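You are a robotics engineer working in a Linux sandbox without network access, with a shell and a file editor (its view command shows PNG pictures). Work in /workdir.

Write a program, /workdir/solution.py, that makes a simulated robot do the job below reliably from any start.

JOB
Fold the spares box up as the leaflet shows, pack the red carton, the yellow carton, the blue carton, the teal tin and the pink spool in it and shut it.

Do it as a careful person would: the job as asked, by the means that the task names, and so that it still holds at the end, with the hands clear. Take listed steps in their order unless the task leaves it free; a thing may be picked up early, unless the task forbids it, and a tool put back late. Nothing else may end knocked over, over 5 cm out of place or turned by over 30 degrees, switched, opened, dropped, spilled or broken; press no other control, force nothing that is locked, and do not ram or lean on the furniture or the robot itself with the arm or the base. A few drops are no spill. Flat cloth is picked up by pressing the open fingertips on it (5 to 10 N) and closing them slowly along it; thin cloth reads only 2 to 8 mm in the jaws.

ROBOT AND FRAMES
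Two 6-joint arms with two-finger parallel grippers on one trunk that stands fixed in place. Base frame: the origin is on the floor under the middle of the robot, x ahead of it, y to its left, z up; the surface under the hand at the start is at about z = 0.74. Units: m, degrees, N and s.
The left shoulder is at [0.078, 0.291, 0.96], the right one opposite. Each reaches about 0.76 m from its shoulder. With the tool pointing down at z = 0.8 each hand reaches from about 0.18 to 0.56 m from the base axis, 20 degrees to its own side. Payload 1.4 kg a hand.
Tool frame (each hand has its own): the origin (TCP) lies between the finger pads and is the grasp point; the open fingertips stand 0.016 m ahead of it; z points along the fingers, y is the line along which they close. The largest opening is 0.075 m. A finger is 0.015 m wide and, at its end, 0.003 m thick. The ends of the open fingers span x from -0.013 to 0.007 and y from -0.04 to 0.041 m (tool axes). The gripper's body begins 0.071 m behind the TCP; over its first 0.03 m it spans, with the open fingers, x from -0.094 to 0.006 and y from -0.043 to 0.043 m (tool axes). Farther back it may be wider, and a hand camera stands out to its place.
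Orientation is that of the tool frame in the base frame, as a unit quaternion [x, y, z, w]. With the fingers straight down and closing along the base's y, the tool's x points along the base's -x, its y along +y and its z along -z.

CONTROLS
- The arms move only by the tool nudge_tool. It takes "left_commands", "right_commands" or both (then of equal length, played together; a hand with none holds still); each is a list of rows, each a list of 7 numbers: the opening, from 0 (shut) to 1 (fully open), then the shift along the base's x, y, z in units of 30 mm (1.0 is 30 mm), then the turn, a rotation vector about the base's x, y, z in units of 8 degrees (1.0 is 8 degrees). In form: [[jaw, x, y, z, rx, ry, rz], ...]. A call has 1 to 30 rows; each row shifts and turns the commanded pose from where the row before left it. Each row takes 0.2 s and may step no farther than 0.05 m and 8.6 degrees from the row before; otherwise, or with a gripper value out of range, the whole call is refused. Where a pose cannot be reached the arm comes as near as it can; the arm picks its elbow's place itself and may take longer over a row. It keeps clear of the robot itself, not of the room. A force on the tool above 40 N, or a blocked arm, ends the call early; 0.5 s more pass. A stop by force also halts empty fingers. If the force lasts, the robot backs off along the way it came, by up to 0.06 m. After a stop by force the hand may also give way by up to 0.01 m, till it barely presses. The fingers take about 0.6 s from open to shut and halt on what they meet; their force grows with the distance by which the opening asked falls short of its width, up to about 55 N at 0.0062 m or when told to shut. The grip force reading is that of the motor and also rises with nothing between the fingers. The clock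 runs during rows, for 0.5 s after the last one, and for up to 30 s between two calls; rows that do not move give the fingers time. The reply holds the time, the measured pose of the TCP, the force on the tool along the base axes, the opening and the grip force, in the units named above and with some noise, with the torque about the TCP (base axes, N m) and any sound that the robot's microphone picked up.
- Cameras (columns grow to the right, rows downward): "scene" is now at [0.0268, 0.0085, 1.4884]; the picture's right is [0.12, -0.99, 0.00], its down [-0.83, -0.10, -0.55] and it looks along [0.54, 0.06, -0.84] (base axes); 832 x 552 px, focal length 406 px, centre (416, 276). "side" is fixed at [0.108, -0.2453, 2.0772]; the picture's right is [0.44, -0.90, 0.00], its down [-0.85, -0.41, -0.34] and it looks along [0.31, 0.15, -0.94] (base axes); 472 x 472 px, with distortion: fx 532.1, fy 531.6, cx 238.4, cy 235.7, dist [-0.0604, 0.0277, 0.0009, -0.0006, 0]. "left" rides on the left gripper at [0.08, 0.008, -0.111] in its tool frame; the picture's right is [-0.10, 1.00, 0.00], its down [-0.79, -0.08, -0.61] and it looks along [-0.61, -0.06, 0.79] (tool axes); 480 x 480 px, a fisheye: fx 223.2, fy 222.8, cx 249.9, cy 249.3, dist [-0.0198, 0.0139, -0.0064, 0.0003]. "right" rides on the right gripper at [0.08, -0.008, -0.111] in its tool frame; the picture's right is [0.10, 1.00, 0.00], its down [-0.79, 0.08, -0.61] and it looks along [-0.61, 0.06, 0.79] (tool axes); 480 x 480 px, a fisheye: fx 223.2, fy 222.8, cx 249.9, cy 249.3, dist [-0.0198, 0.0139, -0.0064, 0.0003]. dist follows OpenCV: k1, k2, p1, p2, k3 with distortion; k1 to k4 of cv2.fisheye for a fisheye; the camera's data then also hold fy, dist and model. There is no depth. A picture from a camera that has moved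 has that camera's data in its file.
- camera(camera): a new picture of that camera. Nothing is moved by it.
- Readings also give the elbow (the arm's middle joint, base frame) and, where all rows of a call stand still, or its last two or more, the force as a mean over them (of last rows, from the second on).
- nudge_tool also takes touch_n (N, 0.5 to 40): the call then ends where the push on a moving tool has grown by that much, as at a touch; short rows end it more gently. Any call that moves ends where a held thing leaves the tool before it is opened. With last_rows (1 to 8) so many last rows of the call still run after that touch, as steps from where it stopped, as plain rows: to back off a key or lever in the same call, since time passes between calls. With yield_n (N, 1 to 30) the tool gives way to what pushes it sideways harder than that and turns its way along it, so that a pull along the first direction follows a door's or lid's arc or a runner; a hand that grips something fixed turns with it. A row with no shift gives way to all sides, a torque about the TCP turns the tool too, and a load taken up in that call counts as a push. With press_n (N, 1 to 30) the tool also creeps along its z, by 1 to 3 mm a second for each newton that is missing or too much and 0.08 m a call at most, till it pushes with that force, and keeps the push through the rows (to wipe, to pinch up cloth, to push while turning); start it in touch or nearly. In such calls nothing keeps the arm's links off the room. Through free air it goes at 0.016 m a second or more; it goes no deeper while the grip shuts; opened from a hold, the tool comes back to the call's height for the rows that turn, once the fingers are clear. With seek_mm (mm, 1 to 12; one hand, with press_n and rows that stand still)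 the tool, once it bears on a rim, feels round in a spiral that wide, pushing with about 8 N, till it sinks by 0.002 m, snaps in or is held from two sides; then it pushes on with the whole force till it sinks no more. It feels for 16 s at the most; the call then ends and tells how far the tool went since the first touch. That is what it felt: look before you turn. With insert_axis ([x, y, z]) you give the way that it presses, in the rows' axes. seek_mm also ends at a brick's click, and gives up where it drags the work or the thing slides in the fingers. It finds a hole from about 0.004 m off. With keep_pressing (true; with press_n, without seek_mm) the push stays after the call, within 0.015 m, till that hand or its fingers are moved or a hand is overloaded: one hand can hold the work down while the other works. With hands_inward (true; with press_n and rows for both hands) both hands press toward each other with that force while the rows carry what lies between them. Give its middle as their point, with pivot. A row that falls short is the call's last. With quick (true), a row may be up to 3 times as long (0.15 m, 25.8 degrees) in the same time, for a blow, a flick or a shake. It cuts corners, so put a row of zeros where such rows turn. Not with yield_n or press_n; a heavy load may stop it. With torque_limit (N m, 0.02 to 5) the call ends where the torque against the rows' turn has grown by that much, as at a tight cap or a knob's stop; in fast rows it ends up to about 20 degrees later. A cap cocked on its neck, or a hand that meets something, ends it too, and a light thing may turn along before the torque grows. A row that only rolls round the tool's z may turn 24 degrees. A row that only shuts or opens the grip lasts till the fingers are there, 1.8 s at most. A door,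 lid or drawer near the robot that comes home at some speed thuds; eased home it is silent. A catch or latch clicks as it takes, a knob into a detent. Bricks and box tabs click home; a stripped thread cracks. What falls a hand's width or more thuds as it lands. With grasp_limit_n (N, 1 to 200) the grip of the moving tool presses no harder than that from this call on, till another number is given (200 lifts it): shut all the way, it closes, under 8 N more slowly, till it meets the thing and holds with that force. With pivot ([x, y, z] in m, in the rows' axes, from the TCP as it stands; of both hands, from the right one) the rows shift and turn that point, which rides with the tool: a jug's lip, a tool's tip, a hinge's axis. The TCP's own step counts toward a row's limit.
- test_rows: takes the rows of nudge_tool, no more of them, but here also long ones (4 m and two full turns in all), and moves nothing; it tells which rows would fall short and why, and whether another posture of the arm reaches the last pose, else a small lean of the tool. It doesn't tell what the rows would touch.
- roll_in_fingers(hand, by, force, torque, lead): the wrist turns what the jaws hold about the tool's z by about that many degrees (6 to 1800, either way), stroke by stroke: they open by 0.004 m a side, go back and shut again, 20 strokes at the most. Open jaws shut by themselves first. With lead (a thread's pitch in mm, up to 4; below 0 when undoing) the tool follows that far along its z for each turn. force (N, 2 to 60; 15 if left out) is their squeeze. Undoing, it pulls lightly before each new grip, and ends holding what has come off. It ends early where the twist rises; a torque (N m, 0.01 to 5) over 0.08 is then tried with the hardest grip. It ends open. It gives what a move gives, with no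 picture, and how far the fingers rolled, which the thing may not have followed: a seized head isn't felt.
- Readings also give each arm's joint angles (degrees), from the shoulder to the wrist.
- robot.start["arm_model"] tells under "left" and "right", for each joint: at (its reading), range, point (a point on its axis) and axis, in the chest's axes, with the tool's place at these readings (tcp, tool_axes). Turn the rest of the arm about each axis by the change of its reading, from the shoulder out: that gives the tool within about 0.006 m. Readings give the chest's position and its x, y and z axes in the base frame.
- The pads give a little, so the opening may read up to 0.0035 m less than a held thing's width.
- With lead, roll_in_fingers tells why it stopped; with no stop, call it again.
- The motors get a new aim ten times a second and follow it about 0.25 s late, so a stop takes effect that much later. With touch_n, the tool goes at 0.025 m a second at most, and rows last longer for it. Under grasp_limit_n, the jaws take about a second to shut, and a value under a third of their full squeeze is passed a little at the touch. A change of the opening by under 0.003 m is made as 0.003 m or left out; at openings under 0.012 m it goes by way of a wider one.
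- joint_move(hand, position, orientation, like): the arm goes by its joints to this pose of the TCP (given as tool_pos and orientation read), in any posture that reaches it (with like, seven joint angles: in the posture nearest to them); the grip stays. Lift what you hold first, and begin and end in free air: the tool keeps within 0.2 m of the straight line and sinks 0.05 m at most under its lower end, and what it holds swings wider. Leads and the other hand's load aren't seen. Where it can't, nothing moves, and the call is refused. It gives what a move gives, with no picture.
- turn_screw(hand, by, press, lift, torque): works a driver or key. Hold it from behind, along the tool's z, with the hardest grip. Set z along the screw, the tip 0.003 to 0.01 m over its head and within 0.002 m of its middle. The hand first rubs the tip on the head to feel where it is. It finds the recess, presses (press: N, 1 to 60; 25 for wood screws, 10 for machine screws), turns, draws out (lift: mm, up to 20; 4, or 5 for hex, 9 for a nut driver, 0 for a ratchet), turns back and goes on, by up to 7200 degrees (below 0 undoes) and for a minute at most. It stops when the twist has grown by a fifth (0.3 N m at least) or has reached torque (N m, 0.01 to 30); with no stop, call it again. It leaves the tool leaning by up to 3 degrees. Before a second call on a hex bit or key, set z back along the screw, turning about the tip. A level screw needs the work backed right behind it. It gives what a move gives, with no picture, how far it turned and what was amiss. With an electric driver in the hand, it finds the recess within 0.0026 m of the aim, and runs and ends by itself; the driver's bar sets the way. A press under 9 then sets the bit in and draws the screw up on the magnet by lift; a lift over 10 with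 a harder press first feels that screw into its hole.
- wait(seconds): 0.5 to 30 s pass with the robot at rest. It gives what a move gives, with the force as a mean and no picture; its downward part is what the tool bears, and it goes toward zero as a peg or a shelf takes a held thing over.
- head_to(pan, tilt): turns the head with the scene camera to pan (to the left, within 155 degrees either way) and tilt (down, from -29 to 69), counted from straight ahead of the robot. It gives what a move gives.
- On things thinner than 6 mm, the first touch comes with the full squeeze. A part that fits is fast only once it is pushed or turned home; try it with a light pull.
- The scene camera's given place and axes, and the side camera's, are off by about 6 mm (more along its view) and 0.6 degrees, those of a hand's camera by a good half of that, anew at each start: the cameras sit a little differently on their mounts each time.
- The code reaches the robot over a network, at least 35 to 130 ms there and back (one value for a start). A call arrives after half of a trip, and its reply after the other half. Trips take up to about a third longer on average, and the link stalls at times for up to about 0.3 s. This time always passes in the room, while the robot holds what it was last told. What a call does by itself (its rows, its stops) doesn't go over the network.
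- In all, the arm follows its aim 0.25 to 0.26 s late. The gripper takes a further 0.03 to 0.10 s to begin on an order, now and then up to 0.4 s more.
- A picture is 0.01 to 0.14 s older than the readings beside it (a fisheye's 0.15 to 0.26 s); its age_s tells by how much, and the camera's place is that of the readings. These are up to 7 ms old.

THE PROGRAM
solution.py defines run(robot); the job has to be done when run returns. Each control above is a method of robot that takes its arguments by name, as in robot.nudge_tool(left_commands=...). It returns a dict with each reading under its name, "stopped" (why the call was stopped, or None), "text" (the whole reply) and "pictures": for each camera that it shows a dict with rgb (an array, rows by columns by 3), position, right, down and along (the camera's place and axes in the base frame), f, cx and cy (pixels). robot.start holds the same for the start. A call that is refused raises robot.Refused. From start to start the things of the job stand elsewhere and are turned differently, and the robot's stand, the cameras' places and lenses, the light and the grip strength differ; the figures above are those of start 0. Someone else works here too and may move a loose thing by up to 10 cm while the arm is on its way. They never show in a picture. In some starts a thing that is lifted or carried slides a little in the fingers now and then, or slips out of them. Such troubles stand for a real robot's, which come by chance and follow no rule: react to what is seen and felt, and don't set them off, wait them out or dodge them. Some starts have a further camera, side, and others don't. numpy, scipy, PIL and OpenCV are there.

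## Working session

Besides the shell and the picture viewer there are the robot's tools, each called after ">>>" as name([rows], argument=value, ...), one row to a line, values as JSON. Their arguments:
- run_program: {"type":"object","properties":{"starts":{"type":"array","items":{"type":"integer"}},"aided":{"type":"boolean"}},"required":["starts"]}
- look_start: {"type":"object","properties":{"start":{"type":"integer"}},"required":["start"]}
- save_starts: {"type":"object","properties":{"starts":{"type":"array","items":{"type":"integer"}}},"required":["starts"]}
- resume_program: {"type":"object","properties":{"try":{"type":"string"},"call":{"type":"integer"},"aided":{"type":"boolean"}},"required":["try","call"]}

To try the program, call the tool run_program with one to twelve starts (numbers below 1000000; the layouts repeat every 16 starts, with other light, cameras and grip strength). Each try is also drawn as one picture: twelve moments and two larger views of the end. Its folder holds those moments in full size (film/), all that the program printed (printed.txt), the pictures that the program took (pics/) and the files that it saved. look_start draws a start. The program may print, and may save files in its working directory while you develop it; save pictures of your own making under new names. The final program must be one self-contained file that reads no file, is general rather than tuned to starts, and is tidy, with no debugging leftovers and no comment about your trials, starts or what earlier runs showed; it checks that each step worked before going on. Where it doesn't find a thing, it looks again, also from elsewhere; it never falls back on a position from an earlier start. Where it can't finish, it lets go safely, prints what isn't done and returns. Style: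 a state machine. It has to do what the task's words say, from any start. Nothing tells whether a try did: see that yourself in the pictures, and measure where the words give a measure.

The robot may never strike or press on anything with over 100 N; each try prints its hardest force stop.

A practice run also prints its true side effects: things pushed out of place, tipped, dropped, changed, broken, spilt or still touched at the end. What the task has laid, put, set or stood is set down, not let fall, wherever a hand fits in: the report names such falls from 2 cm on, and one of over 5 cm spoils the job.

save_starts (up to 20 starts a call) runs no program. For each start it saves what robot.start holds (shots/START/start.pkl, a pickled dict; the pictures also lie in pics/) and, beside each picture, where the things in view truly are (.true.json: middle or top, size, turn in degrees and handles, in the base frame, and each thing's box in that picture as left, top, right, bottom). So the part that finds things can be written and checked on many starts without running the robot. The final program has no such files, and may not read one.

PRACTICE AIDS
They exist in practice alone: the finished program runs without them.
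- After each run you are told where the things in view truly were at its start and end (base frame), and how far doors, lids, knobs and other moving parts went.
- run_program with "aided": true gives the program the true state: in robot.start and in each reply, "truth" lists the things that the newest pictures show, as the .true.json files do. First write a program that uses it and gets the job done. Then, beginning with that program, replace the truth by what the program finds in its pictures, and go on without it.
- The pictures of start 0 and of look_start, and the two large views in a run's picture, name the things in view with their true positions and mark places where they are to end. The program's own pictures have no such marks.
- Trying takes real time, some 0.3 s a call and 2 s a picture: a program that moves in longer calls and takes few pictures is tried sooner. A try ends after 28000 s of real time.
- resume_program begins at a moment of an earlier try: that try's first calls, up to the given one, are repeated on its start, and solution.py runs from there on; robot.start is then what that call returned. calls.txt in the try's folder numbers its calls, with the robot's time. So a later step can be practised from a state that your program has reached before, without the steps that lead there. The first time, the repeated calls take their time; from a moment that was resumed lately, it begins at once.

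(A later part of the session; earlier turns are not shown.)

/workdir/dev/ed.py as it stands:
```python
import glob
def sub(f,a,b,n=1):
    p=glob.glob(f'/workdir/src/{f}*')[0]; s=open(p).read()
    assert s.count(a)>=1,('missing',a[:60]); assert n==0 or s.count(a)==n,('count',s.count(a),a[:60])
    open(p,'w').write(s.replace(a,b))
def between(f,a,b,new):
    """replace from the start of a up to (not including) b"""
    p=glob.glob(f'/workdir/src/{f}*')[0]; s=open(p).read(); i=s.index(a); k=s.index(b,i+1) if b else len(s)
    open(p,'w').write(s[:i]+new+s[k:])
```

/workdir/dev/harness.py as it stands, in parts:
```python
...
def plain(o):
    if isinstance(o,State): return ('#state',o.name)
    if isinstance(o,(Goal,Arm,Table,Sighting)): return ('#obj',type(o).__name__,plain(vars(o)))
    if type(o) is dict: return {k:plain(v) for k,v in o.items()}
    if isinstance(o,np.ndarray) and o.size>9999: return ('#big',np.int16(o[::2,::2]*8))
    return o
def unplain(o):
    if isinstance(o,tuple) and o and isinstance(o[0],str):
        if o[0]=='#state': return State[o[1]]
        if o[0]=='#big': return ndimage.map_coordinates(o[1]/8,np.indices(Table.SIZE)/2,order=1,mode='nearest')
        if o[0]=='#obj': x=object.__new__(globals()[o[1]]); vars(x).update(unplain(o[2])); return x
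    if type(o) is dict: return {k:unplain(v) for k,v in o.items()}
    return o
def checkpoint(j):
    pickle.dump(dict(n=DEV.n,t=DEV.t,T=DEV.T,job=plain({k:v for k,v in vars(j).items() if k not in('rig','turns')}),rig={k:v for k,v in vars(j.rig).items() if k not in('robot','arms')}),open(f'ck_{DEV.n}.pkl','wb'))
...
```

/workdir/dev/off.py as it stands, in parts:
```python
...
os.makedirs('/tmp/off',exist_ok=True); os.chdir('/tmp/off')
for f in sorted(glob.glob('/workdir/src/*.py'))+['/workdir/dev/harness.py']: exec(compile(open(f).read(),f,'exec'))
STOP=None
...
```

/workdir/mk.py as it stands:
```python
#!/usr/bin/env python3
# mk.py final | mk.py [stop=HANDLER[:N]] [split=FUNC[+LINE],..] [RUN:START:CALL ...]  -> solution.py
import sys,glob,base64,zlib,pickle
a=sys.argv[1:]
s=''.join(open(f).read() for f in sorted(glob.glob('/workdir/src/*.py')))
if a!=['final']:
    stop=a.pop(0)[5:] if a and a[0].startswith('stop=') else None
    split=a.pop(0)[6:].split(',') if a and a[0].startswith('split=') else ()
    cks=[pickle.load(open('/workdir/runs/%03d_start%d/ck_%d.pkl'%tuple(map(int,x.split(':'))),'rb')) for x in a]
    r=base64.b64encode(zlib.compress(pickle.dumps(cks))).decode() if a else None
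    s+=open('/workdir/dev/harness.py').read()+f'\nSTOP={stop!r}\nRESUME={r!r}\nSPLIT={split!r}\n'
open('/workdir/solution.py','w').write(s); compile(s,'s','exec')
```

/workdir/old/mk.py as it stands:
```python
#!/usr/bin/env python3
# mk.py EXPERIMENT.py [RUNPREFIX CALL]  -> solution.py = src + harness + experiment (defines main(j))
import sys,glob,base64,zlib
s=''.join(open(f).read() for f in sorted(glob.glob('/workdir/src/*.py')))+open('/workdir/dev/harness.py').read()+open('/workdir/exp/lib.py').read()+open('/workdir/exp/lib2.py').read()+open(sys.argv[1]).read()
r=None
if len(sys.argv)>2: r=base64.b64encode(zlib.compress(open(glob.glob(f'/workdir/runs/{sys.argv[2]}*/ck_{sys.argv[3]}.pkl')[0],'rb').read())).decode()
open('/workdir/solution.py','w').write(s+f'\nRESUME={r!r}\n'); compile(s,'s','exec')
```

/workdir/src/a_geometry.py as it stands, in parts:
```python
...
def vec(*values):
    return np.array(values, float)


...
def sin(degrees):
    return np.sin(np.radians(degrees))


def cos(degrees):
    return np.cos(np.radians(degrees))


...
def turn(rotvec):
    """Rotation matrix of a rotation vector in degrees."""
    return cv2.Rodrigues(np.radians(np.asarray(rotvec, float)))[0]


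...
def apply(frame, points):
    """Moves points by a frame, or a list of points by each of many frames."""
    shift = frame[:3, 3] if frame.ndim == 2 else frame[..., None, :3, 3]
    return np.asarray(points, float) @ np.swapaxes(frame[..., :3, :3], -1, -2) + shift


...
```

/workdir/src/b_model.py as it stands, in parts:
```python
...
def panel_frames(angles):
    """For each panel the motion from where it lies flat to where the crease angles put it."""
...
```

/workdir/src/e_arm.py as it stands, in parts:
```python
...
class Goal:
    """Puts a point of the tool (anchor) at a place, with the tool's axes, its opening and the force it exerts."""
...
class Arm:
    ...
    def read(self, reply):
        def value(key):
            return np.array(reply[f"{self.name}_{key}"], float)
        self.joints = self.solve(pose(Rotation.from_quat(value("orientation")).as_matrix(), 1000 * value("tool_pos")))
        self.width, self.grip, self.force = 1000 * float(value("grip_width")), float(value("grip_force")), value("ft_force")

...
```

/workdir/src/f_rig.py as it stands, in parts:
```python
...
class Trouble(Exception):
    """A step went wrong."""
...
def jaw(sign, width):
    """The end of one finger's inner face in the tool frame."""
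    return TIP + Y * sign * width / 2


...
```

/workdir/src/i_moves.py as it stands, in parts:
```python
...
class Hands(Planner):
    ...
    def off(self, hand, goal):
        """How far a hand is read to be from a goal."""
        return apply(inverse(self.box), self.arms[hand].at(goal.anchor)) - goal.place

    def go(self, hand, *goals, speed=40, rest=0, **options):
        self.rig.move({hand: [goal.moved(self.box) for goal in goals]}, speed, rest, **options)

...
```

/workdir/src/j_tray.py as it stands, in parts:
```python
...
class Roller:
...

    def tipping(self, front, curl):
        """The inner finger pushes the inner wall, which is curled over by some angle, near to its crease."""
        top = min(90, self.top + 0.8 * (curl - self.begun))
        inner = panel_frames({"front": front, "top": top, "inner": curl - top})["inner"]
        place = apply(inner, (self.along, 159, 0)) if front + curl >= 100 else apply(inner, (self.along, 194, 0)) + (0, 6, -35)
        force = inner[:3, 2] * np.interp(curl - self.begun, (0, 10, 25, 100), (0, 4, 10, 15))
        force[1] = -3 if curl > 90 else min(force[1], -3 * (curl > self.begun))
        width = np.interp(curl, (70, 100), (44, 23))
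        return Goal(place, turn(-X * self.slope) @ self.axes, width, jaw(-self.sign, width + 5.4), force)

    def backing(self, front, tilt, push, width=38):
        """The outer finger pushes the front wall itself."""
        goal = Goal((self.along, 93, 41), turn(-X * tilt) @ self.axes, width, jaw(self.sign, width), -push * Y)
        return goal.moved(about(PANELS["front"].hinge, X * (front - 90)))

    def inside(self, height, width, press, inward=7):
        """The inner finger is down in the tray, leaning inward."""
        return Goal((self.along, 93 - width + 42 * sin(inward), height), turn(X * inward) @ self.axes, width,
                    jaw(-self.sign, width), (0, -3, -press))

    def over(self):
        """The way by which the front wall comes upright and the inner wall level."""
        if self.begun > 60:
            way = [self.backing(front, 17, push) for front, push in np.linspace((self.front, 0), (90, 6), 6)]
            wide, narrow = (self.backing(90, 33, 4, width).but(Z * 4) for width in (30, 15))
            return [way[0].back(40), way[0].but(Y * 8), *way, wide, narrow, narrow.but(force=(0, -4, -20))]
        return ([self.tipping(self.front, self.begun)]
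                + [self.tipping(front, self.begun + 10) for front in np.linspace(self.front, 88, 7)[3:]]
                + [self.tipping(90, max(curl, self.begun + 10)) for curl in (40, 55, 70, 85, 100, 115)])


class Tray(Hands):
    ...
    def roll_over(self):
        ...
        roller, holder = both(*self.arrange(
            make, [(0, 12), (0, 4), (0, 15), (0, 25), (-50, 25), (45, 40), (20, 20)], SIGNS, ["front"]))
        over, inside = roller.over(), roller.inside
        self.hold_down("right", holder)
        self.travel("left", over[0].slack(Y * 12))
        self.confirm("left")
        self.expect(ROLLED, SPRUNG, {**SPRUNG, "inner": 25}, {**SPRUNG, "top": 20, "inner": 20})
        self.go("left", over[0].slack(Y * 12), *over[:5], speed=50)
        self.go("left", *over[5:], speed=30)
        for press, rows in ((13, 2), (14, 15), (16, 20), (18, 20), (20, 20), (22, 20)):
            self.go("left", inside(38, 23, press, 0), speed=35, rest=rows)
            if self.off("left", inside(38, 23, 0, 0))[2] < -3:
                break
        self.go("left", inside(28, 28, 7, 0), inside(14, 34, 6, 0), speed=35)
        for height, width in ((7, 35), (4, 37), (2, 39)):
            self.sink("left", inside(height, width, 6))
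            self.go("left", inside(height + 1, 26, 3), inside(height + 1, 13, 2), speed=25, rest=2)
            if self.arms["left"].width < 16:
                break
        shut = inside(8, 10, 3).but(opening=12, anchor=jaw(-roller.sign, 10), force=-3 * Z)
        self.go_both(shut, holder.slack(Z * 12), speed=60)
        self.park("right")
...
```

```bash
cd /workdir; ./sm 89; grep -h CRASH runs/089_*/log.txt | cut -c1-250 | sort | uniq -c; cat src/l_pack.py
```

```text
12:  Sn10 ~ Sn95 Sf10 ~ Sf90 BEf18,Sf89 BEf88,Sf88 BEn86,Sn91 ~ FEf84,Sf89 FEn19,Sn92 FEn87,Sn91 IW-1 ~ ~ FW38,IW13 ~ !411click FW89,WT73(79),IW104 FW89,WT85(91),IW95(88) ~ BW32,L6 ~ Wf85,BW37,L9 ~ Wn57,BW37,L7 ~ Wn86,BW37,L9 Fl75,BW24,L9 ~R Y B{pack_spare f5} <<the blue carton doesn't go down into its place pac..o down into its place pack_spare>> B{pack_spare f5} <<the blue carton doesn't go down into its place pac..o down into its place pack_spare>> B{pack_spare f5} <<the blue carton doesn't go down into its place pac..o down into its place pack_spare>> B{pack_spare f4} <<the blue carton doesn't go down into its place pac..o down into its place pack_spare>> B{pack_spare f4} <<the blue carton doesn't go down into its place pac..o down into its place pack_spare>> B{pack_spare f4} T P <<the pink spool isn't where it was seen close_look<..t was seen close_look<pack_spare>> <<eckpoint:2454 < new:2460 < run:2180 PicklingError(.. of module '<run_path>' failed")>> END 817 t=2007 cpu 315 PACK
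13:  Sn9 Sn71(87) Sn94 Sf0 Sf6 ~ Sf89 BEf89,Sf87 BEn21,Sn89 BEn89,Sn89 ~ FEf30,Sf86 FEf85,Sf88 ~ FEn81,Sn88 IW9 FW37,IW13 !416click FW88,WT73(80),IW105(99) FW90,WT86,IW93 ~ BW31,L8 ~ Wf85,BW35,L8 ~ Wn58,BW36,L6 ~ Wn88,BW36,L6 Fl76,BW23,L8 R Y ~B T P L60 BW88,L82,Fl91 BW89,L94,Fl88 END 745 t=1791 cpu 235 SHUT
21:  Sn7 Sn92 Sf2 Sf4 Sf6 <<the finger hasn't got under the card heave<sweep_s.. under the card heave<sweep_side>> Sf6 Sf6 <<the finger hasn't got under the card heave<sweep_s.. under the card heave<sweep_side>> Sf7 Sf8 <<the finger hasn't got under the card heave<sweep_s.. under the card heave<sweep_side>> Sf6 Sf11 <<the finger hasn't got under the card heave<sweep_s.. under the card heave<sweep_side>> Sf7 Sf12 Sf91 ~ BEf93(86),Sf90 ~ BEn85,Sn90 ~ FEf85,Sf87 FEn13(19),Sn90 FEn87,Sn89 IW4 ~ FW42,IW7(13) ~ !573click FW89,WT75(80),IW105(99) FW90,WT93,IW92 ~ BW31,L8 ~ Wf89,BW35,L7 ~ Wn57,BW37,L7 ~ Wn88,BW37,L6 Fl76,BW23,L7 R Y ~B T P L42 <<the wings don't go into the box shut_lid..s don't go into the box shut_lid>> BW43,L23,Fl71 ~ Wf86,BW45,L16 L77(69) BW86,L87,Fl92 BW89,L95,Fl88 END 947 t=2335 cpu 317 SHUT
24:  Sn6 Sn93 Sf-1 ~ Sf90 BEf89,Sf88 ~ BEn89,Sn88 ~ FEf85,Sf87 ~ FEn83,Sn88 IW9 FW36,IW14 ~ FW88,WT75,IW103 !369click FW89,WT91,IW94 ~ BW32,L7 ~ Wf86,BW37,L8 ~ Wn55,BW36,L8 ~ Wn86,BW39,L4 Fl76,BW24,L8 R Y ~B T P <<the pink spool isn't where it was seen close_look<..t was seen close_look<pack_spare>> <<eckpoint:2454 < new:2460 < run:2180 PicklingError(.. of module '<run_path>' failed")>> END 631 t=1507 cpu 212 PACK
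25:  Sn10 Sn91 Sf2 Sf7 Sf85 BEf88,Sf86 ~ BEn89,Sn88 ~ FEf84,Sf84 ~ FEn84,Sn88 IW11 FW36,IW15 ~ !349['stopped in row 20 (left hand): the force on the tool passed its limi <<stopped in row 20 (left hand): the force on the to..ed one play<move<go<go<roll_over>> FW51,WT9(3),IW9(17) ~ FW54,WT8(3),IW9(17) ~ FW53,WT10(3),IW8(17) ~ !480click FW89,WT79,IW102 FW89,WT87,IW94 ~ BW34,L5 ~ Wf83,BW36,L7 Wf89,BW35,L6 ~ Wn55,BW37,L4 ~ Wn86,BW38,L4 Fl74,BW23,L9 R Y ~B T P L64 BW88,L86,Fl79(91) L80 BW89,L87,Fl92 BW89,L94,Fl88 END 843 t=2060 cpu 278 SHUT
26:  Sf9 Sf91 Sn9 Sn89 BEf90,Sf89 BEn31,Sn88 BEn86,Sn89 FEf27,Sf90 FEf85,Sf88 ~ FEn82,Sn88 IW10 FW37,IW13 !353click FW89,WT80,IW102 FW89,WT87,IW93 ~ BW33,L6 ~ Wf87,BW37,L7 ~ Wn57,BW38,L6 ~ Wn87,BW38,L7 Fl73,BW23,L10 ~R Y ~B T <<the teal tin isn't where it was seen close_look<pa..t was seen close_look<pack_spare>> <<eckpoint:2454 < new:2460 < run:2180 PicklingError(.. of module '<run_path>' failed")>> END 620 t=1551 cpu 200 PACK
27:  Sn8 Sn90 Sf7 ~ Sf90 ~ BEf88,Sf89 ~ BEn89,Sn88 ~ FEf22,Sf89 FEf85,Sf88 ~ FEn84,Sn89 IW11 FW37,IW14 FW89,WT76,IW102 !388click FW89,WT83(89),IW97(90) ~ BW31,L8 ~ Wf82,BW34,L9 Wf89,BW34,L7 ~ Wn56,BW36,L5 Wn89,BW35,L7 Fl74,BW23,L9 ~R Y B T P L59 BW91,L86,Fl91 BW91,L92,Fl88 END 718 t=1702 cpu 232 SHUT
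3:  Sf8 Sf91 Sn10 Sn91 BEf84,Sf88 BEn20,Sn89 BEn89,Sn87 FEf20,Sf88 FEf84,Sf89 ~ FEn84,Sn88 IW9 FW37,IW14 ~ FW89,WT77(83),IW103(96) FW90,WT89,IW93 ~ BW30,L9 ~ Wf84,BW34,L7 ~ Wn57,BW36,L8 ~ Wn87,BW37,L6 Fl75,BW24,L7 R Y ~B T P L65 BW87,L88,Fl95 BW90,L92,Fl88 END 686 t=1586 cpu 200 SHUT
30:  Sf10 Sf90 Sn1 ~ Sn94 ~ BEf86,Sf89 BEn21,Sn89 BEn89,Sn87 FEf21,Sf91 FEf83,Sf88 FEn29,Sn90 ~ FEn81,Sn90 FEn86,Sn88 IW13 FW35,IW16 FW36(52),WT23(1),IW23(16) ~ FW46(52),WT14(1),IW14 ~ FW41(52),WT20(1),IW18 ~ FW41(52),WT23(1),IW16 ~ !578['stopped in row 5 (left hand): the force on the tool passed its limit <<stopped in row 5 (left hand): the force on the too..ove<go<go<squeeze_home<roll_over>> FW40(52),WT24(1),IW15 ~ FW41(52),WT26(1),IW12 ~ FW40(52),WT27(1),IW10(16) ~ FW38(52),WT29(1),IW12 ~ FW40(52),WT30(1),IW6(16) END 750 t=1839 cpu 229 ROLL_OVER
36:  Sn5 Sn94 Sf0 ~ Sf89 ~ BEf87,Sf88 ~ BEn87,Sn87 ~ FEf85,Sf86 ~ FEn83,Sn88 IW12 FW37,IW18 FW64,WT8(2),IW12 ~ !403click FW89,WT81,IW105(100) FW90,WT84(89),IW96(90) ~ BW34,L5 ~ Wf86,BW34,L7 ~ Wn54,BW36,L7 ~ Wn89,BW36,L5 Fl73,BW22,L8 ~R Y <<the yellow carton isn't where it was seen close_lo..t was seen close_look<pack_spare>> <<eckpoint:2454 < new:2460 < run:2180 PicklingError(.. of module '<run_path>' failed")>> END 619 t=1541 cpu 226 PACK
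38:  Sn10 Sn90 Sf0 ~ ~ Sf88 BEf86,Sf88 ~ BEn89,Sn87 ~ FEf30,Sf90 FEf86,Sf89 ~ FEn87,Sn88 IW10 FW38,IW14 ~ !388click FW88,WT75(81),IW104(98) FW91,WT85(90),IW94(89) ~ BW32,L7 ~ Wf85,BW36,L8 ~ Wn54,BW37,L4 Wn87,BW37,L7 Fl83(75),BW21,L7 ~R <<the red carton isn't where it was seen close_look<..t was seen close_look<pack_spare>> <<eckpoint:2454 < new:2460 < run:2180 PicklingError(.. of module '<run_path>' failed")>> END 578 t=1470 cpu 189 PACK
39:  Sf4 Sf88 Sn1 ~ Sn8 Sn88 ~ BEf90(85),Sf88 ~ BEn85,Sn87 ~ FEf26,Sf90 FEf94(86),Sf88 ~ FEn80,Sn88 FEn75(87),Sn90 FEn78(88),Sn90 FEn79(88),Sn90 FEn83(88),Sn90 IW13 FW35,IW23(15) ~ FW38(52),WT21(1),IW23(16) ~ FW34(52),WT23(1),IW28(16) ~ FW33(52),WT24(1),IW28(16) ~ FW33(52),WT24(1),IW28(16) <<the box doesn't look as it should look<look<review..ok<review<squeeze_home<roll_over>> FW30(52),WT26(1),IW32(16) ~ FW39(52),WT34(1),IW45(16) ~ FW39(48),WT34(47),IW45(13) <<the box doesn't look as it should look<look<review..ok<review<squeeze_home<roll_over>> FW48(42),WT22(39),IW23(13) ~ <<the box has been moved confirm<take_wall<carry<arr..<carry<arrange<arrange<roll_over>> ~ FW88,WT75,IW104 !766click FW89,WT77(90),IW101(89) BW32,L7 ~ Wf66,BW33,L8 {bend f17} R Y ~B T P ~ Wf89,BW35,L7 ~ Wn62,BW34,L8 ~ Wn87,BW35,L7 Fl74,BW24,L9 L60 BW92,L85,Fl92 BW91,L93,Fl88 END 1104 t=2765 cpu 450 SHUT
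      5 # CRASH checkpoint:2454 < new:2460 < run:2180 PicklingError("Can't pickle <class '<run_path>.Sighting'>: import of module '<run_path>' failed")
# ---------------------------------------------------------------- packing

CARRY_HEIGHT, GENTLE_GRIP = 88.0, 10


class Packer(Lid):
    """Puts the spares into the tray with the left hand."""

    def __init__(self, robot):
        super().__init__(robot)
        self.picked_at = None
        self.dispute = None, None  # the head's and the hand's sighting of a spare, when they last differed

    def is_inside(self, name):
        seen = self.spares[name]
        u, v, z = apply(inverse(self.box) @ seen.frame, SPARES[name].corners(seen.size)).T
        return np.abs(u).max() < 93 and -84 < v.min() and v.max() < 75 and z.max() < 45

    def search_spare(self, name):
        """Looks for a spare with the hand's camera from several places."""
        for u, v in ((0, 60), (0, 250), (120, 180), (-120, 180)):
            self.look_out(u, v)
            seen = find_spare(name, *self.view("left"), apply(self.box, (u, v, 0)), 220)
            if seen:
                self.spares[name] = seen
                break
        self.park("left")
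        if name not in self.spares:
            raise Trouble(f"the {name} is nowhere to be seen")

    def spare_goals(self, name, quarter, lean, cant, play, swing, put_swing):
        """Where the hand takes a spare, where it passes with it, and where it sets it down; and the width held."""
        seen, spare = self.spares[name], SPARES[name]
        local = inverse(self.box) @ seen.frame
        reach = bearing(local[:3, 3] - apply(inverse(self.box), self.arms["left"].base))
        lengthwise = quarter % 180 > 0
        width, put_yaw = seen.size[1 - lengthwise], 90 * lengthwise - 90 + put_swing * spare.round
        yaw = reach + (swing if spare.round else wrap(bearing(local[:3, 0]) + quarter - reach))
        on_floor = within(PANELS["floor"].corners, local[:2, 3])
        pick = Goal(local[:3, 3] + Z * (4 + CARD * on_floor + 26 * abs(sin(cant))), stance(yaw, lean) @ turn(X * cant),
                    min(width + play, OPEN))
        put = Goal(spare.slot + (0, -3 * lengthwise, 3.5), stance(put_yaw, lean), width + 8)
        between = Goal((pick.place + put.place) / 2, stance((yaw + put_yaw) / 2, lean), width)
        return [pick, *(goal.but(Z * (CARRY_HEIGHT - goal.place[2])) for goal in (pick, between, put)), put], width

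    def pack_spare(self, name):
        def make(quarter, *values):
            return {"left": self.spare_goals(name, quarter, *values)[0], "toll": 3 * (quarter % 180 > 0)}
        disputed = self.spares[name].agrees(self.dispute[0], 5)
        if disputed:  # it hasn't moved, so glare or shade has misled one of the cameras
            self.spares[name] = max(filter(None, self.dispute), key=lambda seen: seen.match)
        quarters = [(0,)] if SPARES[name].round else [(0,), (90,), (180,), (270,)]
        values = self.arrange(make, [(15, 14), (0, 6), (20, 5), (0, 50), (20, 40)], quarters, [name])
        (pick, *_), _ = self.spare_goals(name, *values)
        self.travel("left", pick)
        self.confirm("left")
        self.go("left", pick.but(Z * (self.spares[name].size[2] + 14)), speed=70, rest=2)
        self.close_look(name, disputed)
        (pick, *way, put), width = self.spare_goals(name, *values)
        pick = pick.but(self.settle("left", pick.but(Z * (self.spares[name].size[2] + 4))))
        self.go("left", pick, speed=50, rest=1)
        if self.off("left", pick)[2] > 8:
            raise Trouble(f"the fingers don't get round the {name}")
        self.go("left", pick.but(opening=0), rest=4, grasp_limit_n=GENTLE_GRIP)
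        self.check_hold(name, width)
        self.picked_at, self.rig.carrying = pick.moved(self.box), True
        self.go("left", *(goal.but(opening=0) for goal in way), speed=90)
        if np.linalg.norm(self.off("left", way[-1])[:2]) > 8:
            raise Trouble(f"the {name} has met something on its way")
        shift = self.settle("left", way[-1].but(opening=0))
        self.check_hold(name, width)
        self.go("left", put.but(shift, opening=0), speed=50, rest=1)
        self.check_hold(name, width)
        if self.off("left", put)[2] > 7:
            raise Trouble(f"the {name} doesn't go down into its place")
        self.rig.carrying = False
        self.go("left", put.but(shift), rest=2)
        self.go("left", way[-1].but(shift), speed=80)
        self.packed.append(name)
        self.review("left")

    def close_look(self, name, disputed):
        """Checks with the hand's camera that a spare is still in its place, and centres it between the fingers."""
        before = self.spares[name]
        seen = find_spare(name, *self.view("left"), before.frame[:3, 3], 110)
        if not before.agrees(seen, 15):
            if not disputed:
                self.dispute = before, seen
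                raise Trouble(f"the {name} isn't where it was seen")
        elif seen.match > 0.45:
            *shift, yaw = before.way_to(seen)
            across = unit((inverse(before.frame) @ self.arms["left"].tool)[:2, 1])
            self.spares[name] = Sighting(slid(before.frame, *across * (across @ shift), yaw), before.size)

    def check_hold(self, name, width):
        if abs(self.arms["left"].width + 1.5 - width) > 6:
            raise Trouble(f"the {name} isn't in the hand")

    def put_back(self):
        """Sets a spare that is still in the hand down where it was taken."""
        self.rig.carrying = False
        if self.arms["left"].width > 12:
            here, pick = self.here("left"), self.picked_at.moved(inverse(self.box))
            way = [goal.but(Z * (CARRY_HEIGHT - goal.place[2])) for goal in (here, pick)] + [pick]
            self.go("left", *(goal.but(opening=0) for goal in way), speed=60, rest=1)
            self.go("left", pick, rest=2)
```

```bash
cd /workdir && python3 - <<'E'
s=open('dev/harness.py').read()
s=s.replace("    if type(o) is dict: return {k:plain(v) for k,v in o.items()}\n","    if type(o) is dict: return {k:plain(v) for k,v in o.items()}\n    if type(o) is tuple: return tuple(map(plain,o))\n")
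s=s.replace("    if type(o) is dict: return {k:unplain(v) for k,v in o.items()}\n","    if type(o) is dict: return {k:unplain(v) for k,v in o.items()}\n    if type(o) is tuple: return tuple(map(unplain,o))\n")
open('dev/harness.py','w').write(s)
E
./sh1 89 30 inner_wall 1 22 | cut -c1-150; ./sh1 89 25 inner_wall 1 22 | cut -c1-150; ./sh1 89 36 inner_wall 1 16 | cut -c1-150
```

```text
@ 394 inner_wall t=932
= roll_over front 1.5/1 [1 -8 -2 14 -14 -63 53 34] at [398 -185 -4]  
397 look 47 249 0.93 d[0 0 0] err[2 2 0] 
398 hol3 R[-14 -63 11] off[-2 -1 0] F[1 1 2] w60.0 FEn=88
399 hol4 R[-14 -63 3] off[-5 -1 0] F[0 -5 23] w60.0 
402 look 48 202 0.87 d[0 0 0] err[2 1 0] 
403 rol20 L[-8 89 69] off[2 -3 1] F[3 1 4] w43.7 IW=19 WT=4 FW=90 FEf=90 FEn=90 box=[397 -186 -4]
404 rol21 L[-8 74 48] off[-17 30 -27] F[1 7 9] w22.3 IW=23 WT=8 FW=91 FEf=91 FEn=92
405 rol23 L[-8 70 38] off[-17 37 -19] F[1 4 10] w22.1 IW=22 FEf=93 FEn=95
406 rol26 L[-8 59 14] off[-17 46 5] F[-1 12 10] w32.3 Sn=88 IW=20 WT=11 FW=92 FEf=104 FEn=114
407 sin4 L[-8 63 7] off[-7 45 15] F[1 8 13] w34.0 IW=23 WT=13 FEn=116
408 sin4 L[-8 63 -13] off[-8 45 34] F[1 10 18] w33.9 
409 sin4 L[-8 63 -13] off[-8 45 34] F[1 9 18] w33.9 
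410 rol29 L[-8 85 8] off[-9 24 14] F[1 4 9] w14.1 IW=24 WT=10 FW=91 FEf=101 FEn=112
411 rol33 L[-8 88 8]off[0 12 -1]F[0 1 1] R[-14 -63 15]off[0 0 0]F[-1 0 0] IW=22 WT=5 FW=90 FEf=90 FEn=90 box=[401 -209 -3]
414 squ2 L[-8 88 8] off[-1 8 -8] F[1 0 6] w0.0 g41 IW=16 WT=1 FW=54 FEf=84 Sf=84 FEn=88 box=[396 -278 -5]
415 squ3 L[-8 88 8] off[-4 9 -12] F[1 -1 20] w0.0 g40 FW=53 box=[396 -279 -5]
416 squ6 L[-8 88 4] off[-3 9 -8] F[0 0 20] w0.0 g40 box=[396 -280 -5]
417 squ6 L[-8 88 4] off[-3 9 -8] F[-1 -1 20] w0.0 g40 
418 squ6 L[-8 88 4] off[-3 9 -8] F[0 -1 20] w0.0 g39 
419 squ7 L[-8 88 8] off[4 6 0] F[0 0 0] w28.3 box=[396 -282 -5]
420 squ9 L[-8 96 8] off[1 3 -1] F[1 -2 0] w75.0 IW=17 WT=2 FW=60 box=[395 -289 -5]
@ 328 inner_wall t=787
331 look 37 144 0.93 d[0 0 0] err[0 4 0] 
332 tak3 R[-102 0 22] off[0 2 1] F[0 0 2] w39.8 
333 clo1 R[-102 0 22] off[-1 2 0] F[0 0 0] w2.1 g37 FW=37 FEn=85 Sn=90 box=[433 -187 13]
335 lea1 R[-100 2 22] off[0 -1 0] F[0 0 -1] w35.6 FEn=86 box=[429 -127 4]
339 look 38 239 0.94 d[3 -2 0] err[0 3 0] 
= roll_over front 0.5/0 [1 -1 0 7 -4 -59 56 34] at [429 -124 4]  moved
342 look 39 235 0.96 d[0 0 0] err[0 3 0] 
343 hol3 R[-4 -59 11] off[-1 1 -1] F[1 -1 1] w59.5 
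344 hol4 R[-4 -59 3] off[-5 3 2] F[-1 -5 22] w59.5 
347 look 40 188 0.91 d[1 0 0] err[1 4 0] 
348 rol20 L[-1 89 69] off[3 -4 1] F[-3 9 1] w44.2 IW=20 WT=5 FW=90 FEf=90 FEn=90 Sn=89
! 349 ['stopped in row 20 (left hand): the force on the tool passed its limit at 40 N']
349 rol21 L[-1 74 48] off[0 25 5] F[1 0 1] w26.8 IW=17 WT=3 FW=55 FEf=87 Sf=84 FEn=87 box=[434 -181 5]
# TROUBLE stopped in row 20 (left hand): the force on the tool passed its limit at 40 N play<move<go<go<roll_over
@ 333 inner_wall t=771
= roll_over front 3.2/1 [1 -3 -2 21 -15 -75 28 44] at [431 -138 23]  
336 look 39 202 0.89 d[1 0 0] err[-4 4 0] 
337 hol3 R[-15 -75 11] off[0 1 -1] F[0 0 0] w59.8 
338 hol4 R[-15 -75 3] off[-4 4 0] F[-3 -4 22] w59.8 box=[437 -140 23]
341 look 40 124 0.83 d[2 1 0] err[-4 4 0] 
342 rol20 L[-3 89 68] off[1 -2 2] F[-1 4 1] w44.0 IW=19 WT=4 FW=90 FEf=90 FEn=90
343 rol21 L[-3 74 49] off[-11 30 -23] F[1 6 8] w21.6 IW=22 WT=8 FW=91 FEf=93 FEn=92
344 rol23 L[-3 70 38] off[-12 37 -14] F[0 7 12] w21.2 WT=9 FEf=94
345 rol26 L[-3 59 14] off[-10 46 10] F[0 13 16] w32.6 IW=20 WT=11 FW=92 FEf=116 FEn=120 Sn=86
346 sin4 L[-3 63 7] off[-11 34 17] F[-2 9 12] w34.8 IW=16 WT=7 FW=107 FEf=152 FEn=153 Sn=67 box=[438 -140 23]
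347 sin4 L[-3 63 -13] off[-11 30 35] F[-1 8 15] w34.8 FW=111 FEf=154 FEn=154 Sn=62
348 sin4 L[-3 63 -13] off[-11 27 34] F[-2 8 16] w34.8 FW=114 FEf=156 FEn=156 Sn=58
349 rol29 L[-3 85 8] off[-6 5 7] F[-1 3 6] w12.6 WT=2 FEf=148 FEn=149 Sn=53
350 rol33 L[-3 88 8]off[-4 10 -4]F[0 1 2] R[-15 -75 15]off[2 0 1]F[0 -1 -1] BEn=85 FW=92 FEf=94 FEn=96 Sn=71 BEf=85 box=[450 -166 24]
353 squ2 L[-3 88 8] off[-4 5 -5] F[-1 0 8] w0.0 g46 FW=82 Sf=70 box=[458 -181 24]
```

```bash
cd /workdir && ./sh1 82 14 inner_wall 1 8 6 | cut -c1-150; ./sh1 82 5 inner_wall 1 30 | grep rol | head -4| cut -c1-150; for s in 0 1 2 7 12 13 15; do ./sh1 82 $s inner_wall 1 30 | grep " rol21" | head -1| cut -c1-150; done
python3 - <<'E'
exec(open('dev/ed.py').read())
between('j_','    def tipping','    def backing','''    def tipping(self, front, curl):
        """The inner finger pushes the inner wall, which is curled over by some angle."""
        top = min(90, self.top + 0.6 * (curl - self.begun))
        inner = panel_frames({"front": front, "top": top, "inner": curl - top})["inner"]
        lever = np.interp(curl, (55, 100), (28, 18))
        place = apply(inner, (self.along, 147.5 + lever, 0)) if front + curl >= 90 else apply(inner, (self.along, 194, 0)) - 18.5 * Z
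        width = 44 if curl < 90 else 95 - place[1]
        force = inner[:3, 2] * np.interp(curl - self.begun, (0, 10, 25), (0, 4, 10))
        force[1] = -3 if curl > 90 else min(force[1], -3 * (curl > self.begun))
        return Goal(place, turn(-X * self.slope) @ self.axes, width, jaw(-self.sign, width + np.interp(curl, (80, 100), (5.4, 0))), force)

''')
sub('j_','(40, 55, 70, 85, 100, 115)','(40, 55, 70, 85, 100)')
between('j_','        for press, rows in ((13, 2)','        self.go("left", inside(28, 28, 7, 0)','''        for press in np.arange(9, 24, 1.5):
            self.go("left", inside(48, 23, press, 0), speed=35, rest=20)
            if self.off("left", inside(48, 23, 0, 0))[2] < -13:
                break
''')
E
./mk.py stop=inner_wall:2,lid:2 82:14:366 81:3:340 89:30:394 89:25:328
```

```text
374 look 44 169 0.92 d[0 0 0] err[-5 1 -1] 
375 rol20 L[-1 84 84] off[-1 -7 0] F[-1 5 1] w43.4 Sn=85 IW=22 WT=6 FW=90 FEf=91 FEn=90
376 rol21 L[-1 68 53] off[-2 -5 -5] F[-1 3 7] w28.1 g6 IW=50 WT=57 FW=91 FEf=96 FEn=96
! 377 ['stopped in row 13 (left hand): the held thing left the tool']
379 rol22 L[-1 70 38] off[-11 1 -37] F[3 -5 10] w23.1 g2 Sn=88 IW=107 WT=55 FW=89 FEf=90 FEn=90 box=[411 -188 0]
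380 rol23 L[-1 59 14] off[-12 0 -11] F[-2 4 5] w33.8 g1 IW=99 WT=48 FW=87 FEf=89 FEn=89 box=[411 -187 0]
381 sin4 L[-1 63 7] off[-3 -5 -3] F[0 3 7] w34.6 g4 IW=102 WT=44 FW=90 FEf=90 FEn=90
382 rol26 L[-1 85 8] off[-7 -5 -3] F[1 1 2] w13.3 g8 IW=121 WT=55
= roll_over front 0.6/0 [1 -2 0 10 -2 -60 54 34] at [392 -157 -1]  moved
382 rol20 L[-2 79 82] off[1 -1 -2] F[3 0 1] w43.5 Sn=89 FEn=90 FW=91 WT=8 IW=23 FEf=91
383 rol21 L[-2 69 54] off[-1 -3 -6] F[0 2 8] w27.3 g5 FW=90 WT=73 IW=34 FEf=95
386 rol22 L[-2 70 38] off[-3 0 -23] F[2 -1 12] w23.5 g6 Sn=90 WT=97 IW=59 FEf=90 box=[403 -149 0]
373 rol21 L[0 68 53] off[-1 -3 -11] F[0 2 6] w27.6 g7 IW=36 WT=80 FW=91 FEf=94 FEn=92
345 rol21 L[7 68 53] off[-2 -3 -7] F[0 4 7] w27.7 g6 WT=70 IW=43 FW=91 FEf=95 FEn=95
415 rol21 L[-4 68 53] off[0 -3 -9] F[1 1 8] w27.8 g6 WT=79 IW=36 FW=91 FEf=94 FEn=93
384 rol21 L[-2 68 53] off[1 -4 -7] F[-2 4 6] w28.6 g7 Sn=88 WT=75 IW=36 FW=91 FEf=95 FEn=95
386 rol21 L[0 68 53] off[-2 -3 -11] F[-1 3 6] w28.3 g6 Sn=89 FEn=92 WT=82 IW=34 FEf=92
319 rol21 L[-4 68 53] off[-1 -3 -7] F[0 4 7] w28.2 g6 WT=72 IW=37 FW=91 FEf=95 FEn=94
362 rol21 L[-4 69 54] off[0 -4 -10] F[-2 6 6] w27.0 g2 WT=80 IW=32 FEf=94
```

>>> resume_program(try="082_start14", call=366, aided=true)

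```text
start 14: the program ran to its end; ended at 956 s after 33 calls; force stops 0; side effects: none; picture: runs/090_start14/film.png
truly, at the start (base frame, m): spares box middle [0.348, -0.234, 0.741], turned 179.0 degrees; red carton middle [0.229, 0.063, 0.751], turned -99.0 degrees; spares box inside top [0.348, -0.235, 0.743], turned 179.0 degrees; yellow carton middle [0.339, 0.069, 0.751], turned -97.0 degrees; blue carton middle [0.427, 0.086, 0.751], turned -105.0 degrees; teal tin middle [0.272, 0.161, 0.751], turned -117.0 degrees; pink spool middle [0.36, 0.175, 0.748], turned -87.0 degrees; spares box right front ear middle [0.225, -0.113, 0.741], turned to -0.0 degrees (shut 90.0, open 0.0); spares box inner wall middle [0.353, -0.062, 0.741], turned to 0.0 degrees (shut 90.0, open 0.0); spares box wall top middle [0.352, -0.09, 0.741], turned to -0.0 degrees (shut 90.0, open 0.0); spares box front wall middle [0.351, -0.117, 0.741], turned to -0.0 degrees (shut 90.0, open 0.0); spares box right side middle [0.222, -0.23, 0.741], turned to 0.0 degrees (shut 90.0, open 0.0); spares box left front ear middle [0.477, -0.119, 0.741], turned to -0.0 degrees (shut 90.0, open 0.0); spares box right back ear middle [0.219, -0.346, 0.741], turned to 0.0 degrees (shut 90.0, open 0.0); spares box left side middle [0.474, -0.237, 0.741], turned to 0.0 degrees (shut 90.0, open 0.0); spares box back wall middle [0.345, -0.35, 0.741], turned to -0.0 degrees (shut 90.0, open 0.0)
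truly, at the end (base frame, m): spares box middle [0.415, -0.18, 0.742], turned 178.0 degrees; red carton middle [0.229, 0.063, 0.751], turned -99.0 degrees; spares box inside top [0.415, -0.182, 0.743], turned 178.0 degrees; yellow carton middle [0.339, 0.069, 0.751], turned -97.0 degrees; blue carton middle [0.427, 0.086, 0.751], turned -105.0 degrees; teal tin middle [0.272, 0.161, 0.751], turned -117.0 degrees; pink spool middle [0.36, 0.175, 0.748], turned -87.0 degrees; spares box right lid wing middle [0.291, -0.407, 0.742], turned to 0.0 degrees (shut 90.0, open 0.0); spares box lid flap middle [0.404, -0.514, 0.742], turned to 0.0 degrees (shut 90.0, open 0.0); spares box lid middle [0.407, -0.407, 0.742], turned to -0.0 degrees (shut 90.0, open 0.0); spares box right back ear middle [0.337, -0.268, 0.767], turned to 85.3 degrees (shut 90.0, open 0.0); spares box back wall middle [0.411, -0.296, 0.742], turned to 0.0 degrees (shut 90.0, open 0.0); spares box left lid wing middle [0.523, -0.414, 0.742], turned to 0.0 degrees (shut 90.0, open 0.0); spares box left back ear middle [0.486, -0.273, 0.767], turned to 84.9 degrees (shut 90.0, open 0.0); spares box right side middle [0.312, -0.177, 0.766], turned to 88.3 degrees (shut 90.0, open 0.0)
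truly, parts that move: spares box right front ear turns from 90 (shut) to 0 (open) degrees: -0 at the start, -0 to 95.4 on the way, 86 at the end; spares box inner wall turns from 90 (shut) to 0 (open) degrees: 0 at the start, 0 to 112.3 on the way, 66.6 at the end; spares box wall top turns from 90 (shut) to 0 (open) degrees: -0 at the start, -0 to 73.6 on the way, 40.6 at the end; spares box front wall turns from 90 (shut) to 0 (open) degrees: -0 at the start, -0 to 90.8 on the way, 51.9 at the end; spares box right side turns from 90 (shut) to 0 (open) degrees: 0 at the start, 0 to 88.3 on the way, 88.3 at the end; spares box left front ear turns from 90 (shut) to 0 (open) degrees: -0 at the start, -0 to 95.4 on the way, 86 at the end; spares box right back ear turns from 90 (shut) to 0 (open) degrees: 0 at the start, 0 to 85.6 on the way, 85.3 at the end; spares box left side turns from 90 (shut) to 0 (open) degrees: 0 at the start, 0 to 88.3 on the way, 88.2 at the end
```

```bash
cd /workdir && grep -v plan runs/090_start14/log.txt | cut -c1-150 | sed -n 1,32p
```

```text
@ 366 front_wall t=0
@ 366 inner_wall t=0
= roll_over front 1.8/0 [1 5 -3 19 -12 -66 46 35] at [402 -187 -1]  
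    369 look 0 217 0.89 d[0 0 0] err[-5 0 -1]  0s
    370 hold_down+3 R[-12 -66 11] off[-1 0 0] F[0 0 1] w60.3 g0 BEn=86 BEf=85 Sn=86 IW=15 FW=37 FEf=80 Sf=83 FEn=83 box=[408 -187 0]
    371 hold_down+4 R[-12 -66 3] off[-7 1 0] F[-2 -6 25] w60.1 g0 
    374 look 1 173 0.91 d[0 1 0] err[-5 1 -1]  0s
    375 roll_over+20 L[5 84 84] off[-1 -7 -1] F[-2 5 0] w43.4 g0 Sn=85 IW=22 WT=6 FW=90 FEf=91 FEn=90
    376 roll_over+21 L[5 68 53] off[-1 -5 -6] F[-2 6 7] w28.1 g6 IW=50 WT=57 FW=91 FEf=95 FEn=95 box=[408 -186 0]
    377 roll_over+23 L[5 70 48] off[-2 -4 0] F[1 0 8] w24.7 g7 IW=56 WT=56
    378 roll_over+23 L[5 70 48] off[-3 -3 -2] F[1 1 10] w24.7 g7 
    379 roll_over+23 L[5 70 48] off[-3 -3 -3] F[0 2 10] w24.2 g4 IW=60
    380 roll_over+23 L[5 70 48] off[-4 -2 -9] F[2 0 10] w22.9 g1 Sn=86 IW=73 WT=60 FEf=94 FEn=94
    381 roll_over+23 L[5 70 48] off[-14 3 -37] F[0 1 3] w22.9 g1 Sn=88 IW=89 WT=74 FW=88 FEf=90 FEn=90
    382 roll_over+26 L[5 59 14] off[-14 1 -10] F[-2 2 4] w33.8 g2 IW=83 WT=66 FEf=89 FEn=89
    383 sink+4 L[5 63 7] off[-6 -4 -3] F[1 2 6] w34.6 g6 IW=85 WT=63 FW=90 FEf=90 FEn=90
    384 roll_over+29 L[5 85 8] off[-9 -3 -2] F[0 1 3] w13.8 g4 IW=109 WT=69 FEf=91 FEn=91
! 385 ['stopped in row 5 (left hand): the held thing left the tool; the commanded pose is now the measured one']
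    386 roll_over+33 L[5 88 8]off[-5 -3 -4]F[-5 5 3] R[-12 -66 15]off[-2 0 -2]F[-1 1 0] IW=112 WT=68 FEf=90 FEn=90 box=[409 -188 -1]
    387 rise+5 R[-12 -66 51] off[-5 0 -3] F[1 0 -1] w60.3 g0 
    389 squeeze_home+2 L[5 88 8] off[-5 -10 -5] F[0 0 7] w9.1 g52 Sf=88 box=[412 -194 -2]
    390 squeeze_home+3 L[5 88 8] off[-9 -10 -10] F[1 1 20] w9.1 g52 box=[413 -194 -2]
    391 squeeze_home+6 L[5 88 4] off[-9 -9 -8] F[1 0 21] w9.6 g23 
    392 squeeze_home+6 L[5 88 4] off[-9 -9 -8] F[1 -1 21] w9.6 g17 IW=111 WT=69
    393 squeeze_home+6 L[5 88 4] off[-8 -8 -8] F[1 -1 20] w9.6 g11 
    394 squeeze_home+7 L[5 88 8] off[-1 -2 -1] F[0 -1 0] w28.3 g1 BEn=85 IW=100 WT=60 FW=88 box=[414 -181 -2]
    395 squeeze_home+9 L[5 96 8] off[0 -3 1] F[4 -4 1] w74.6 g0 IW=67 WT=41 FW=52 FEf=86 FEn=86 box=[415 -180 -2]
    396 rise+5 L[5 96 74] off[0 3 -4] F[-1 1 -1] w74.6 g0 
# 399 look 2 238 0.95 d[7 6 -2] err[-5 0 0] FW 52(52) WT 47(41) IW 56(67) 1s
@ 399 inner_wall t=956
# END 399 t=956 cpu 4 ROLL_OVER BEn=85 BEf=85 Sn=88 IW=67 WT=41 FW=52 FEf=86 Sf=88 FEn=86 box=[415 -180 -2]
```

```bash
cd /workdir && python3 - <<'E'
exec(open('dev/ed.py').read())
between('j_','    def tipping','    def backing','''    def tipping(self, front, curl):
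        """The inner finger pushes the inner wall, which is curled over by some angle, near to its crease."""
        top = min(90, self.top + 0.8 * (curl - self.begun))
        inner = panel_frames({"front": front, "top": top, "inner": curl - top})["inner"]
        place = apply(inner, (self.along, 159.5, 0)) if front + curl >= 100 else apply(inner, (self.along, 194, 0)) + (0, 6, -35)
        push = np.interp(curl - self.begun, (0, 10, 25, 40), (0, 4, 11.5, 14.5))
        dip, width = np.interp(curl, (0, 50, 70, 100), (0, 50, 55, 78)), np.interp(curl, (70, 100), (44, 23))
        return Goal(place, turn(-X * self.slope) @ self.axes, width, jaw(-self.sign, width + 5.4), -push * vec(0, cos(dip), sin(dip)))

''')
sub('j_','(40, 55, 70, 85, 100)','(40, 55, 70, 85, 100, 115)')
between('j_','        self.go("left", *over[5:], speed=30)','        self.go("left", inside(28, 28, 7, 0)','''        self.go("left", *over[5:-3], speed=30, rest=2)
        self.go("left", *over[-3:], speed=30)
        if self.off("left", over[-1])[1] > 15:
            raise Trouble("the finger has slipped off the inner wall")
        for press, rows in ((14, 3), (15, 20), (17, 20), (19, 20), (21, 20), (23, 20)):
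            self.go("left", inside(38, 23, press, 0), speed=35, rest=rows)
            if self.off("left", inside(38, 23, 0, 0))[2] < -3:
                break
''')
E
./mk.py stop=inner_wall:2,lid:2 82:14:366 81:3:340 89:30:394 89:25:328 89:36:333
```

```text
(no output)
```

>>> resume_program(try="089_start30", call=394, aided=true)

```text
start 30: the program ran to its end; ended at 993 s after 23 calls; force stops 0; side effects: none; picture: runs/091_start30/film.png
truly, at the start (base frame, m): spares box middle [0.348, -0.234, 0.741], turned 179.0 degrees; red carton middle [0.229, 0.063, 0.751], turned -99.0 degrees; spares box inside top [0.348, -0.235, 0.743], turned 179.0 degrees; yellow carton middle [0.339, 0.069, 0.751], turned -97.0 degrees; blue carton middle [0.427, 0.086, 0.751], turned -105.0 degrees; teal tin middle [0.272, 0.161, 0.751], turned -117.0 degrees; pink spool middle [0.36, 0.175, 0.748], turned -87.0 degrees; spares box front wall middle [0.351, -0.118, 0.741], turned to -0.0 degrees (shut 90.0, open 0.0); spares box wall top middle [0.352, -0.09, 0.741], turned to -0.0 degrees (shut 90.0, open 0.0); spares box inner wall middle [0.353, -0.062, 0.741], turned to 0.0 degrees (shut 90.0, open 0.0); spares box right front ear middle [0.225, -0.113, 0.741], turned to -0.0 degrees (shut 90.0, open 0.0); spares box left front ear middle [0.477, -0.12, 0.741], turned to -0.0 degrees (shut 90.0, open 0.0); spares box right side middle [0.222, -0.231, 0.741], turned to 0.0 degrees (shut 90.0, open 0.0); spares box left side middle [0.474, -0.237, 0.741], turned to 0.0 degrees (shut 90.0, open 0.0); spares box back wall middle [0.345, -0.35, 0.741], turned to -0.0 degrees (shut 90.0, open 0.0); spares box right back ear middle [0.219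, -0.346, 0.741], turned to 0.0 degrees (shut 90.0, open 0.0)
truly, at the end (base frame, m): spares box middle [0.387, -0.28, 0.742], turned 176.0 degrees; red carton middle [0.229, 0.063, 0.751], turned -99.0 degrees; spares box inside top [0.387, -0.282, 0.743], turned 176.0 degrees; yellow carton middle [0.339, 0.069, 0.751], turned -97.0 degrees; blue carton middle [0.427, 0.086, 0.751], turned -105.0 degrees; teal tin middle [0.272, 0.161, 0.751], turned -117.0 degrees; pink spool middle [0.36, 0.175, 0.748], turned -87.0 degrees; spares box right lid wing middle [0.255, -0.502, 0.742], turned to 0.0 degrees (shut 90.0, open 0.0); spares box lid flap middle [0.363, -0.613, 0.742], turned to 0.0 degrees (shut 90.0, open 0.0); spares box lid middle [0.371, -0.507, 0.741], turned to 0.0 degrees (shut 90.0, open 0.0); spares box right back ear middle [0.306, -0.365, 0.767], turned to 85.7 degrees (shut 90.0, open 0.0); spares box back wall middle [0.379, -0.396, 0.741], turned to -0.0 degrees (shut 90.0, open 0.0); spares box left lid wing middle [0.487, -0.518, 0.742], turned to 0.0 degrees (shut 90.0, open 0.0); spares box left back ear middle [0.457, -0.376, 0.769], turned to 84.8 degrees (shut 90.0, open 0.0); spares box right side middle [0.285, -0.273, 0.766], turned to 88.6 degrees (shut 90.0, open 0.0); spares box left side middle [0.491, -0.287, 0.766], turned to 84.3 degrees (shut 90.0, open 0.0)
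truly, parts that move: spares box front wall turns from 90 (shut) to 0 (open) degrees: -0 at the start, -3.1 to 91.3 on the way, 51.5 at the end; spares box wall top turns from 90 (shut) to 0 (open) degrees: -0 at the start, -0.4 to 10.4 on the way, 1.4 at the end; spares box inner wall turns from 90 (shut) to 0 (open) degrees: 0 at the start, 0 to 37.3 on the way, 15.9 at the end; spares box right front ear turns from 90 (shut) to 0 (open) degrees: -0 at the start, -78.1 to 156.5 on the way, 87.9 at the end; spares box left front ear turns from 90 (shut) to 0 (open) degrees: -0 at the start, -77.5 to 153.2 on the way, 83.7 at the end; spares box right side turns from 90 (shut) to 0 (open) degrees: 0 at the start, 0 to 160.9 on the way, 88.6 at the end; spares box left side turns from 90 (shut) to 0 (open) degrees: 0 at the start, 0 to 160.8 on the way, 84.3 at the end; spares box back wall turns from 90 (shut) to 0 (open) degrees: -0 at the start, -0.6 to 0.7 on the way, -0 at the end
Trouble while rolling the inner wall over: the finger has slipped off the inner wall
```

```bash
cd /workdir && grep -v plan runs/091_start30/log.txt | cut -c1-150 | sed -n 1,32p
```

```text
@ 394 front_wall t=0
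@ 394 inner_wall t=0
= roll_over front 2.8/0 [1 -15 -4 12 -25 -61 59 32] at [398 -185 -4]  
    397 look 0 248 0.91 d[0 0 0] err[1 2 0]  0s
    398 hold_down+3 R[-25 -61 11] off[-1 1 -1] F[0 0 1] w60.0 g0 BEn=86 BEf=85 Sn=89 IW=14 FW=36 FEf=84 Sf=86 FEn=88 box=[397 -187 -4]
    399 hold_down+4 R[-25 -61 3] off[-4 1 1] F[-1 -4 23] w60.0 g1 
    402 look 1 214 0.91 d[0 0 0] err[2 2 0]  0s
    403 roll_over+20 L[-15 89 69] off[-1 -1 -5] F[0 6 0] w44.2 g0 IW=18 WT=4 FW=90 FEf=90 FEn=90 box=[397 -186 -4]
    404 roll_over+21 L[-15 76 61] off[-2 7 0] F[1 9 13] w43.7 g0 IW=20 WT=10 FW=91 FEf=102 FEn=109 box=[397 -187 -4]
    405 roll_over+22 L[-15 73 48] off[-11 31 -25] F[6 0 9] w22.8 g0 IW=23 WT=9 FEf=97 FEn=102
# TROUBLE the finger has slipped off the inner wall roll_over
@ 405 recover t=962
    406 withdraw+6 R[-29 -60 4] off[3 1 3] F[0 -1 0] w74.0 g0 IW=21 WT=5 FW=90 FEf=90 FEn=90 box=[395 -209 -2]
    407 withdraw+8 R[-38 -77 34] off[-1 1 -1] F[1 0 0] w74.0 g0 IW=16 WT=2 FW=58 FEf=84 Sf=84 FEn=88 box=[390 -269 -4]
    408 rise+5 R[-38 -77 70] off[-1 1 0] F[2 -1 -2] w74.0 g0 box=[390 -270 -4]
    410 withdraw+6 L[-32 101 7] off[-1 2 0] F[1 -1 -1] w37.5 g0 FW=57 box=[389 -277 -5]
    411 withdraw+8 L[-37 96 42] off[0 0 -1] F[0 0 -1] w37.5 g0 FW=54 box=[387 -280 -4]
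    412 rise+5 L[-37 96 72] off[2 1 1] F[-4 5 0] w37.5 g0 WT=1 FW=52
# 417 look 2 250 0.95 d[-4 -93 0] err[0 2 -1] FW 50(52) WT 4(1) IW 16(16) 5s
@ 417 inner_wall t=993
# END 417 t=993 cpu 8 ROLL_OVER BEn=86 BEf=85 Sn=89 IW=16 WT=1 FW=52 FEf=84 Sf=84 FEn=88 box=[387 -280 -4]
```

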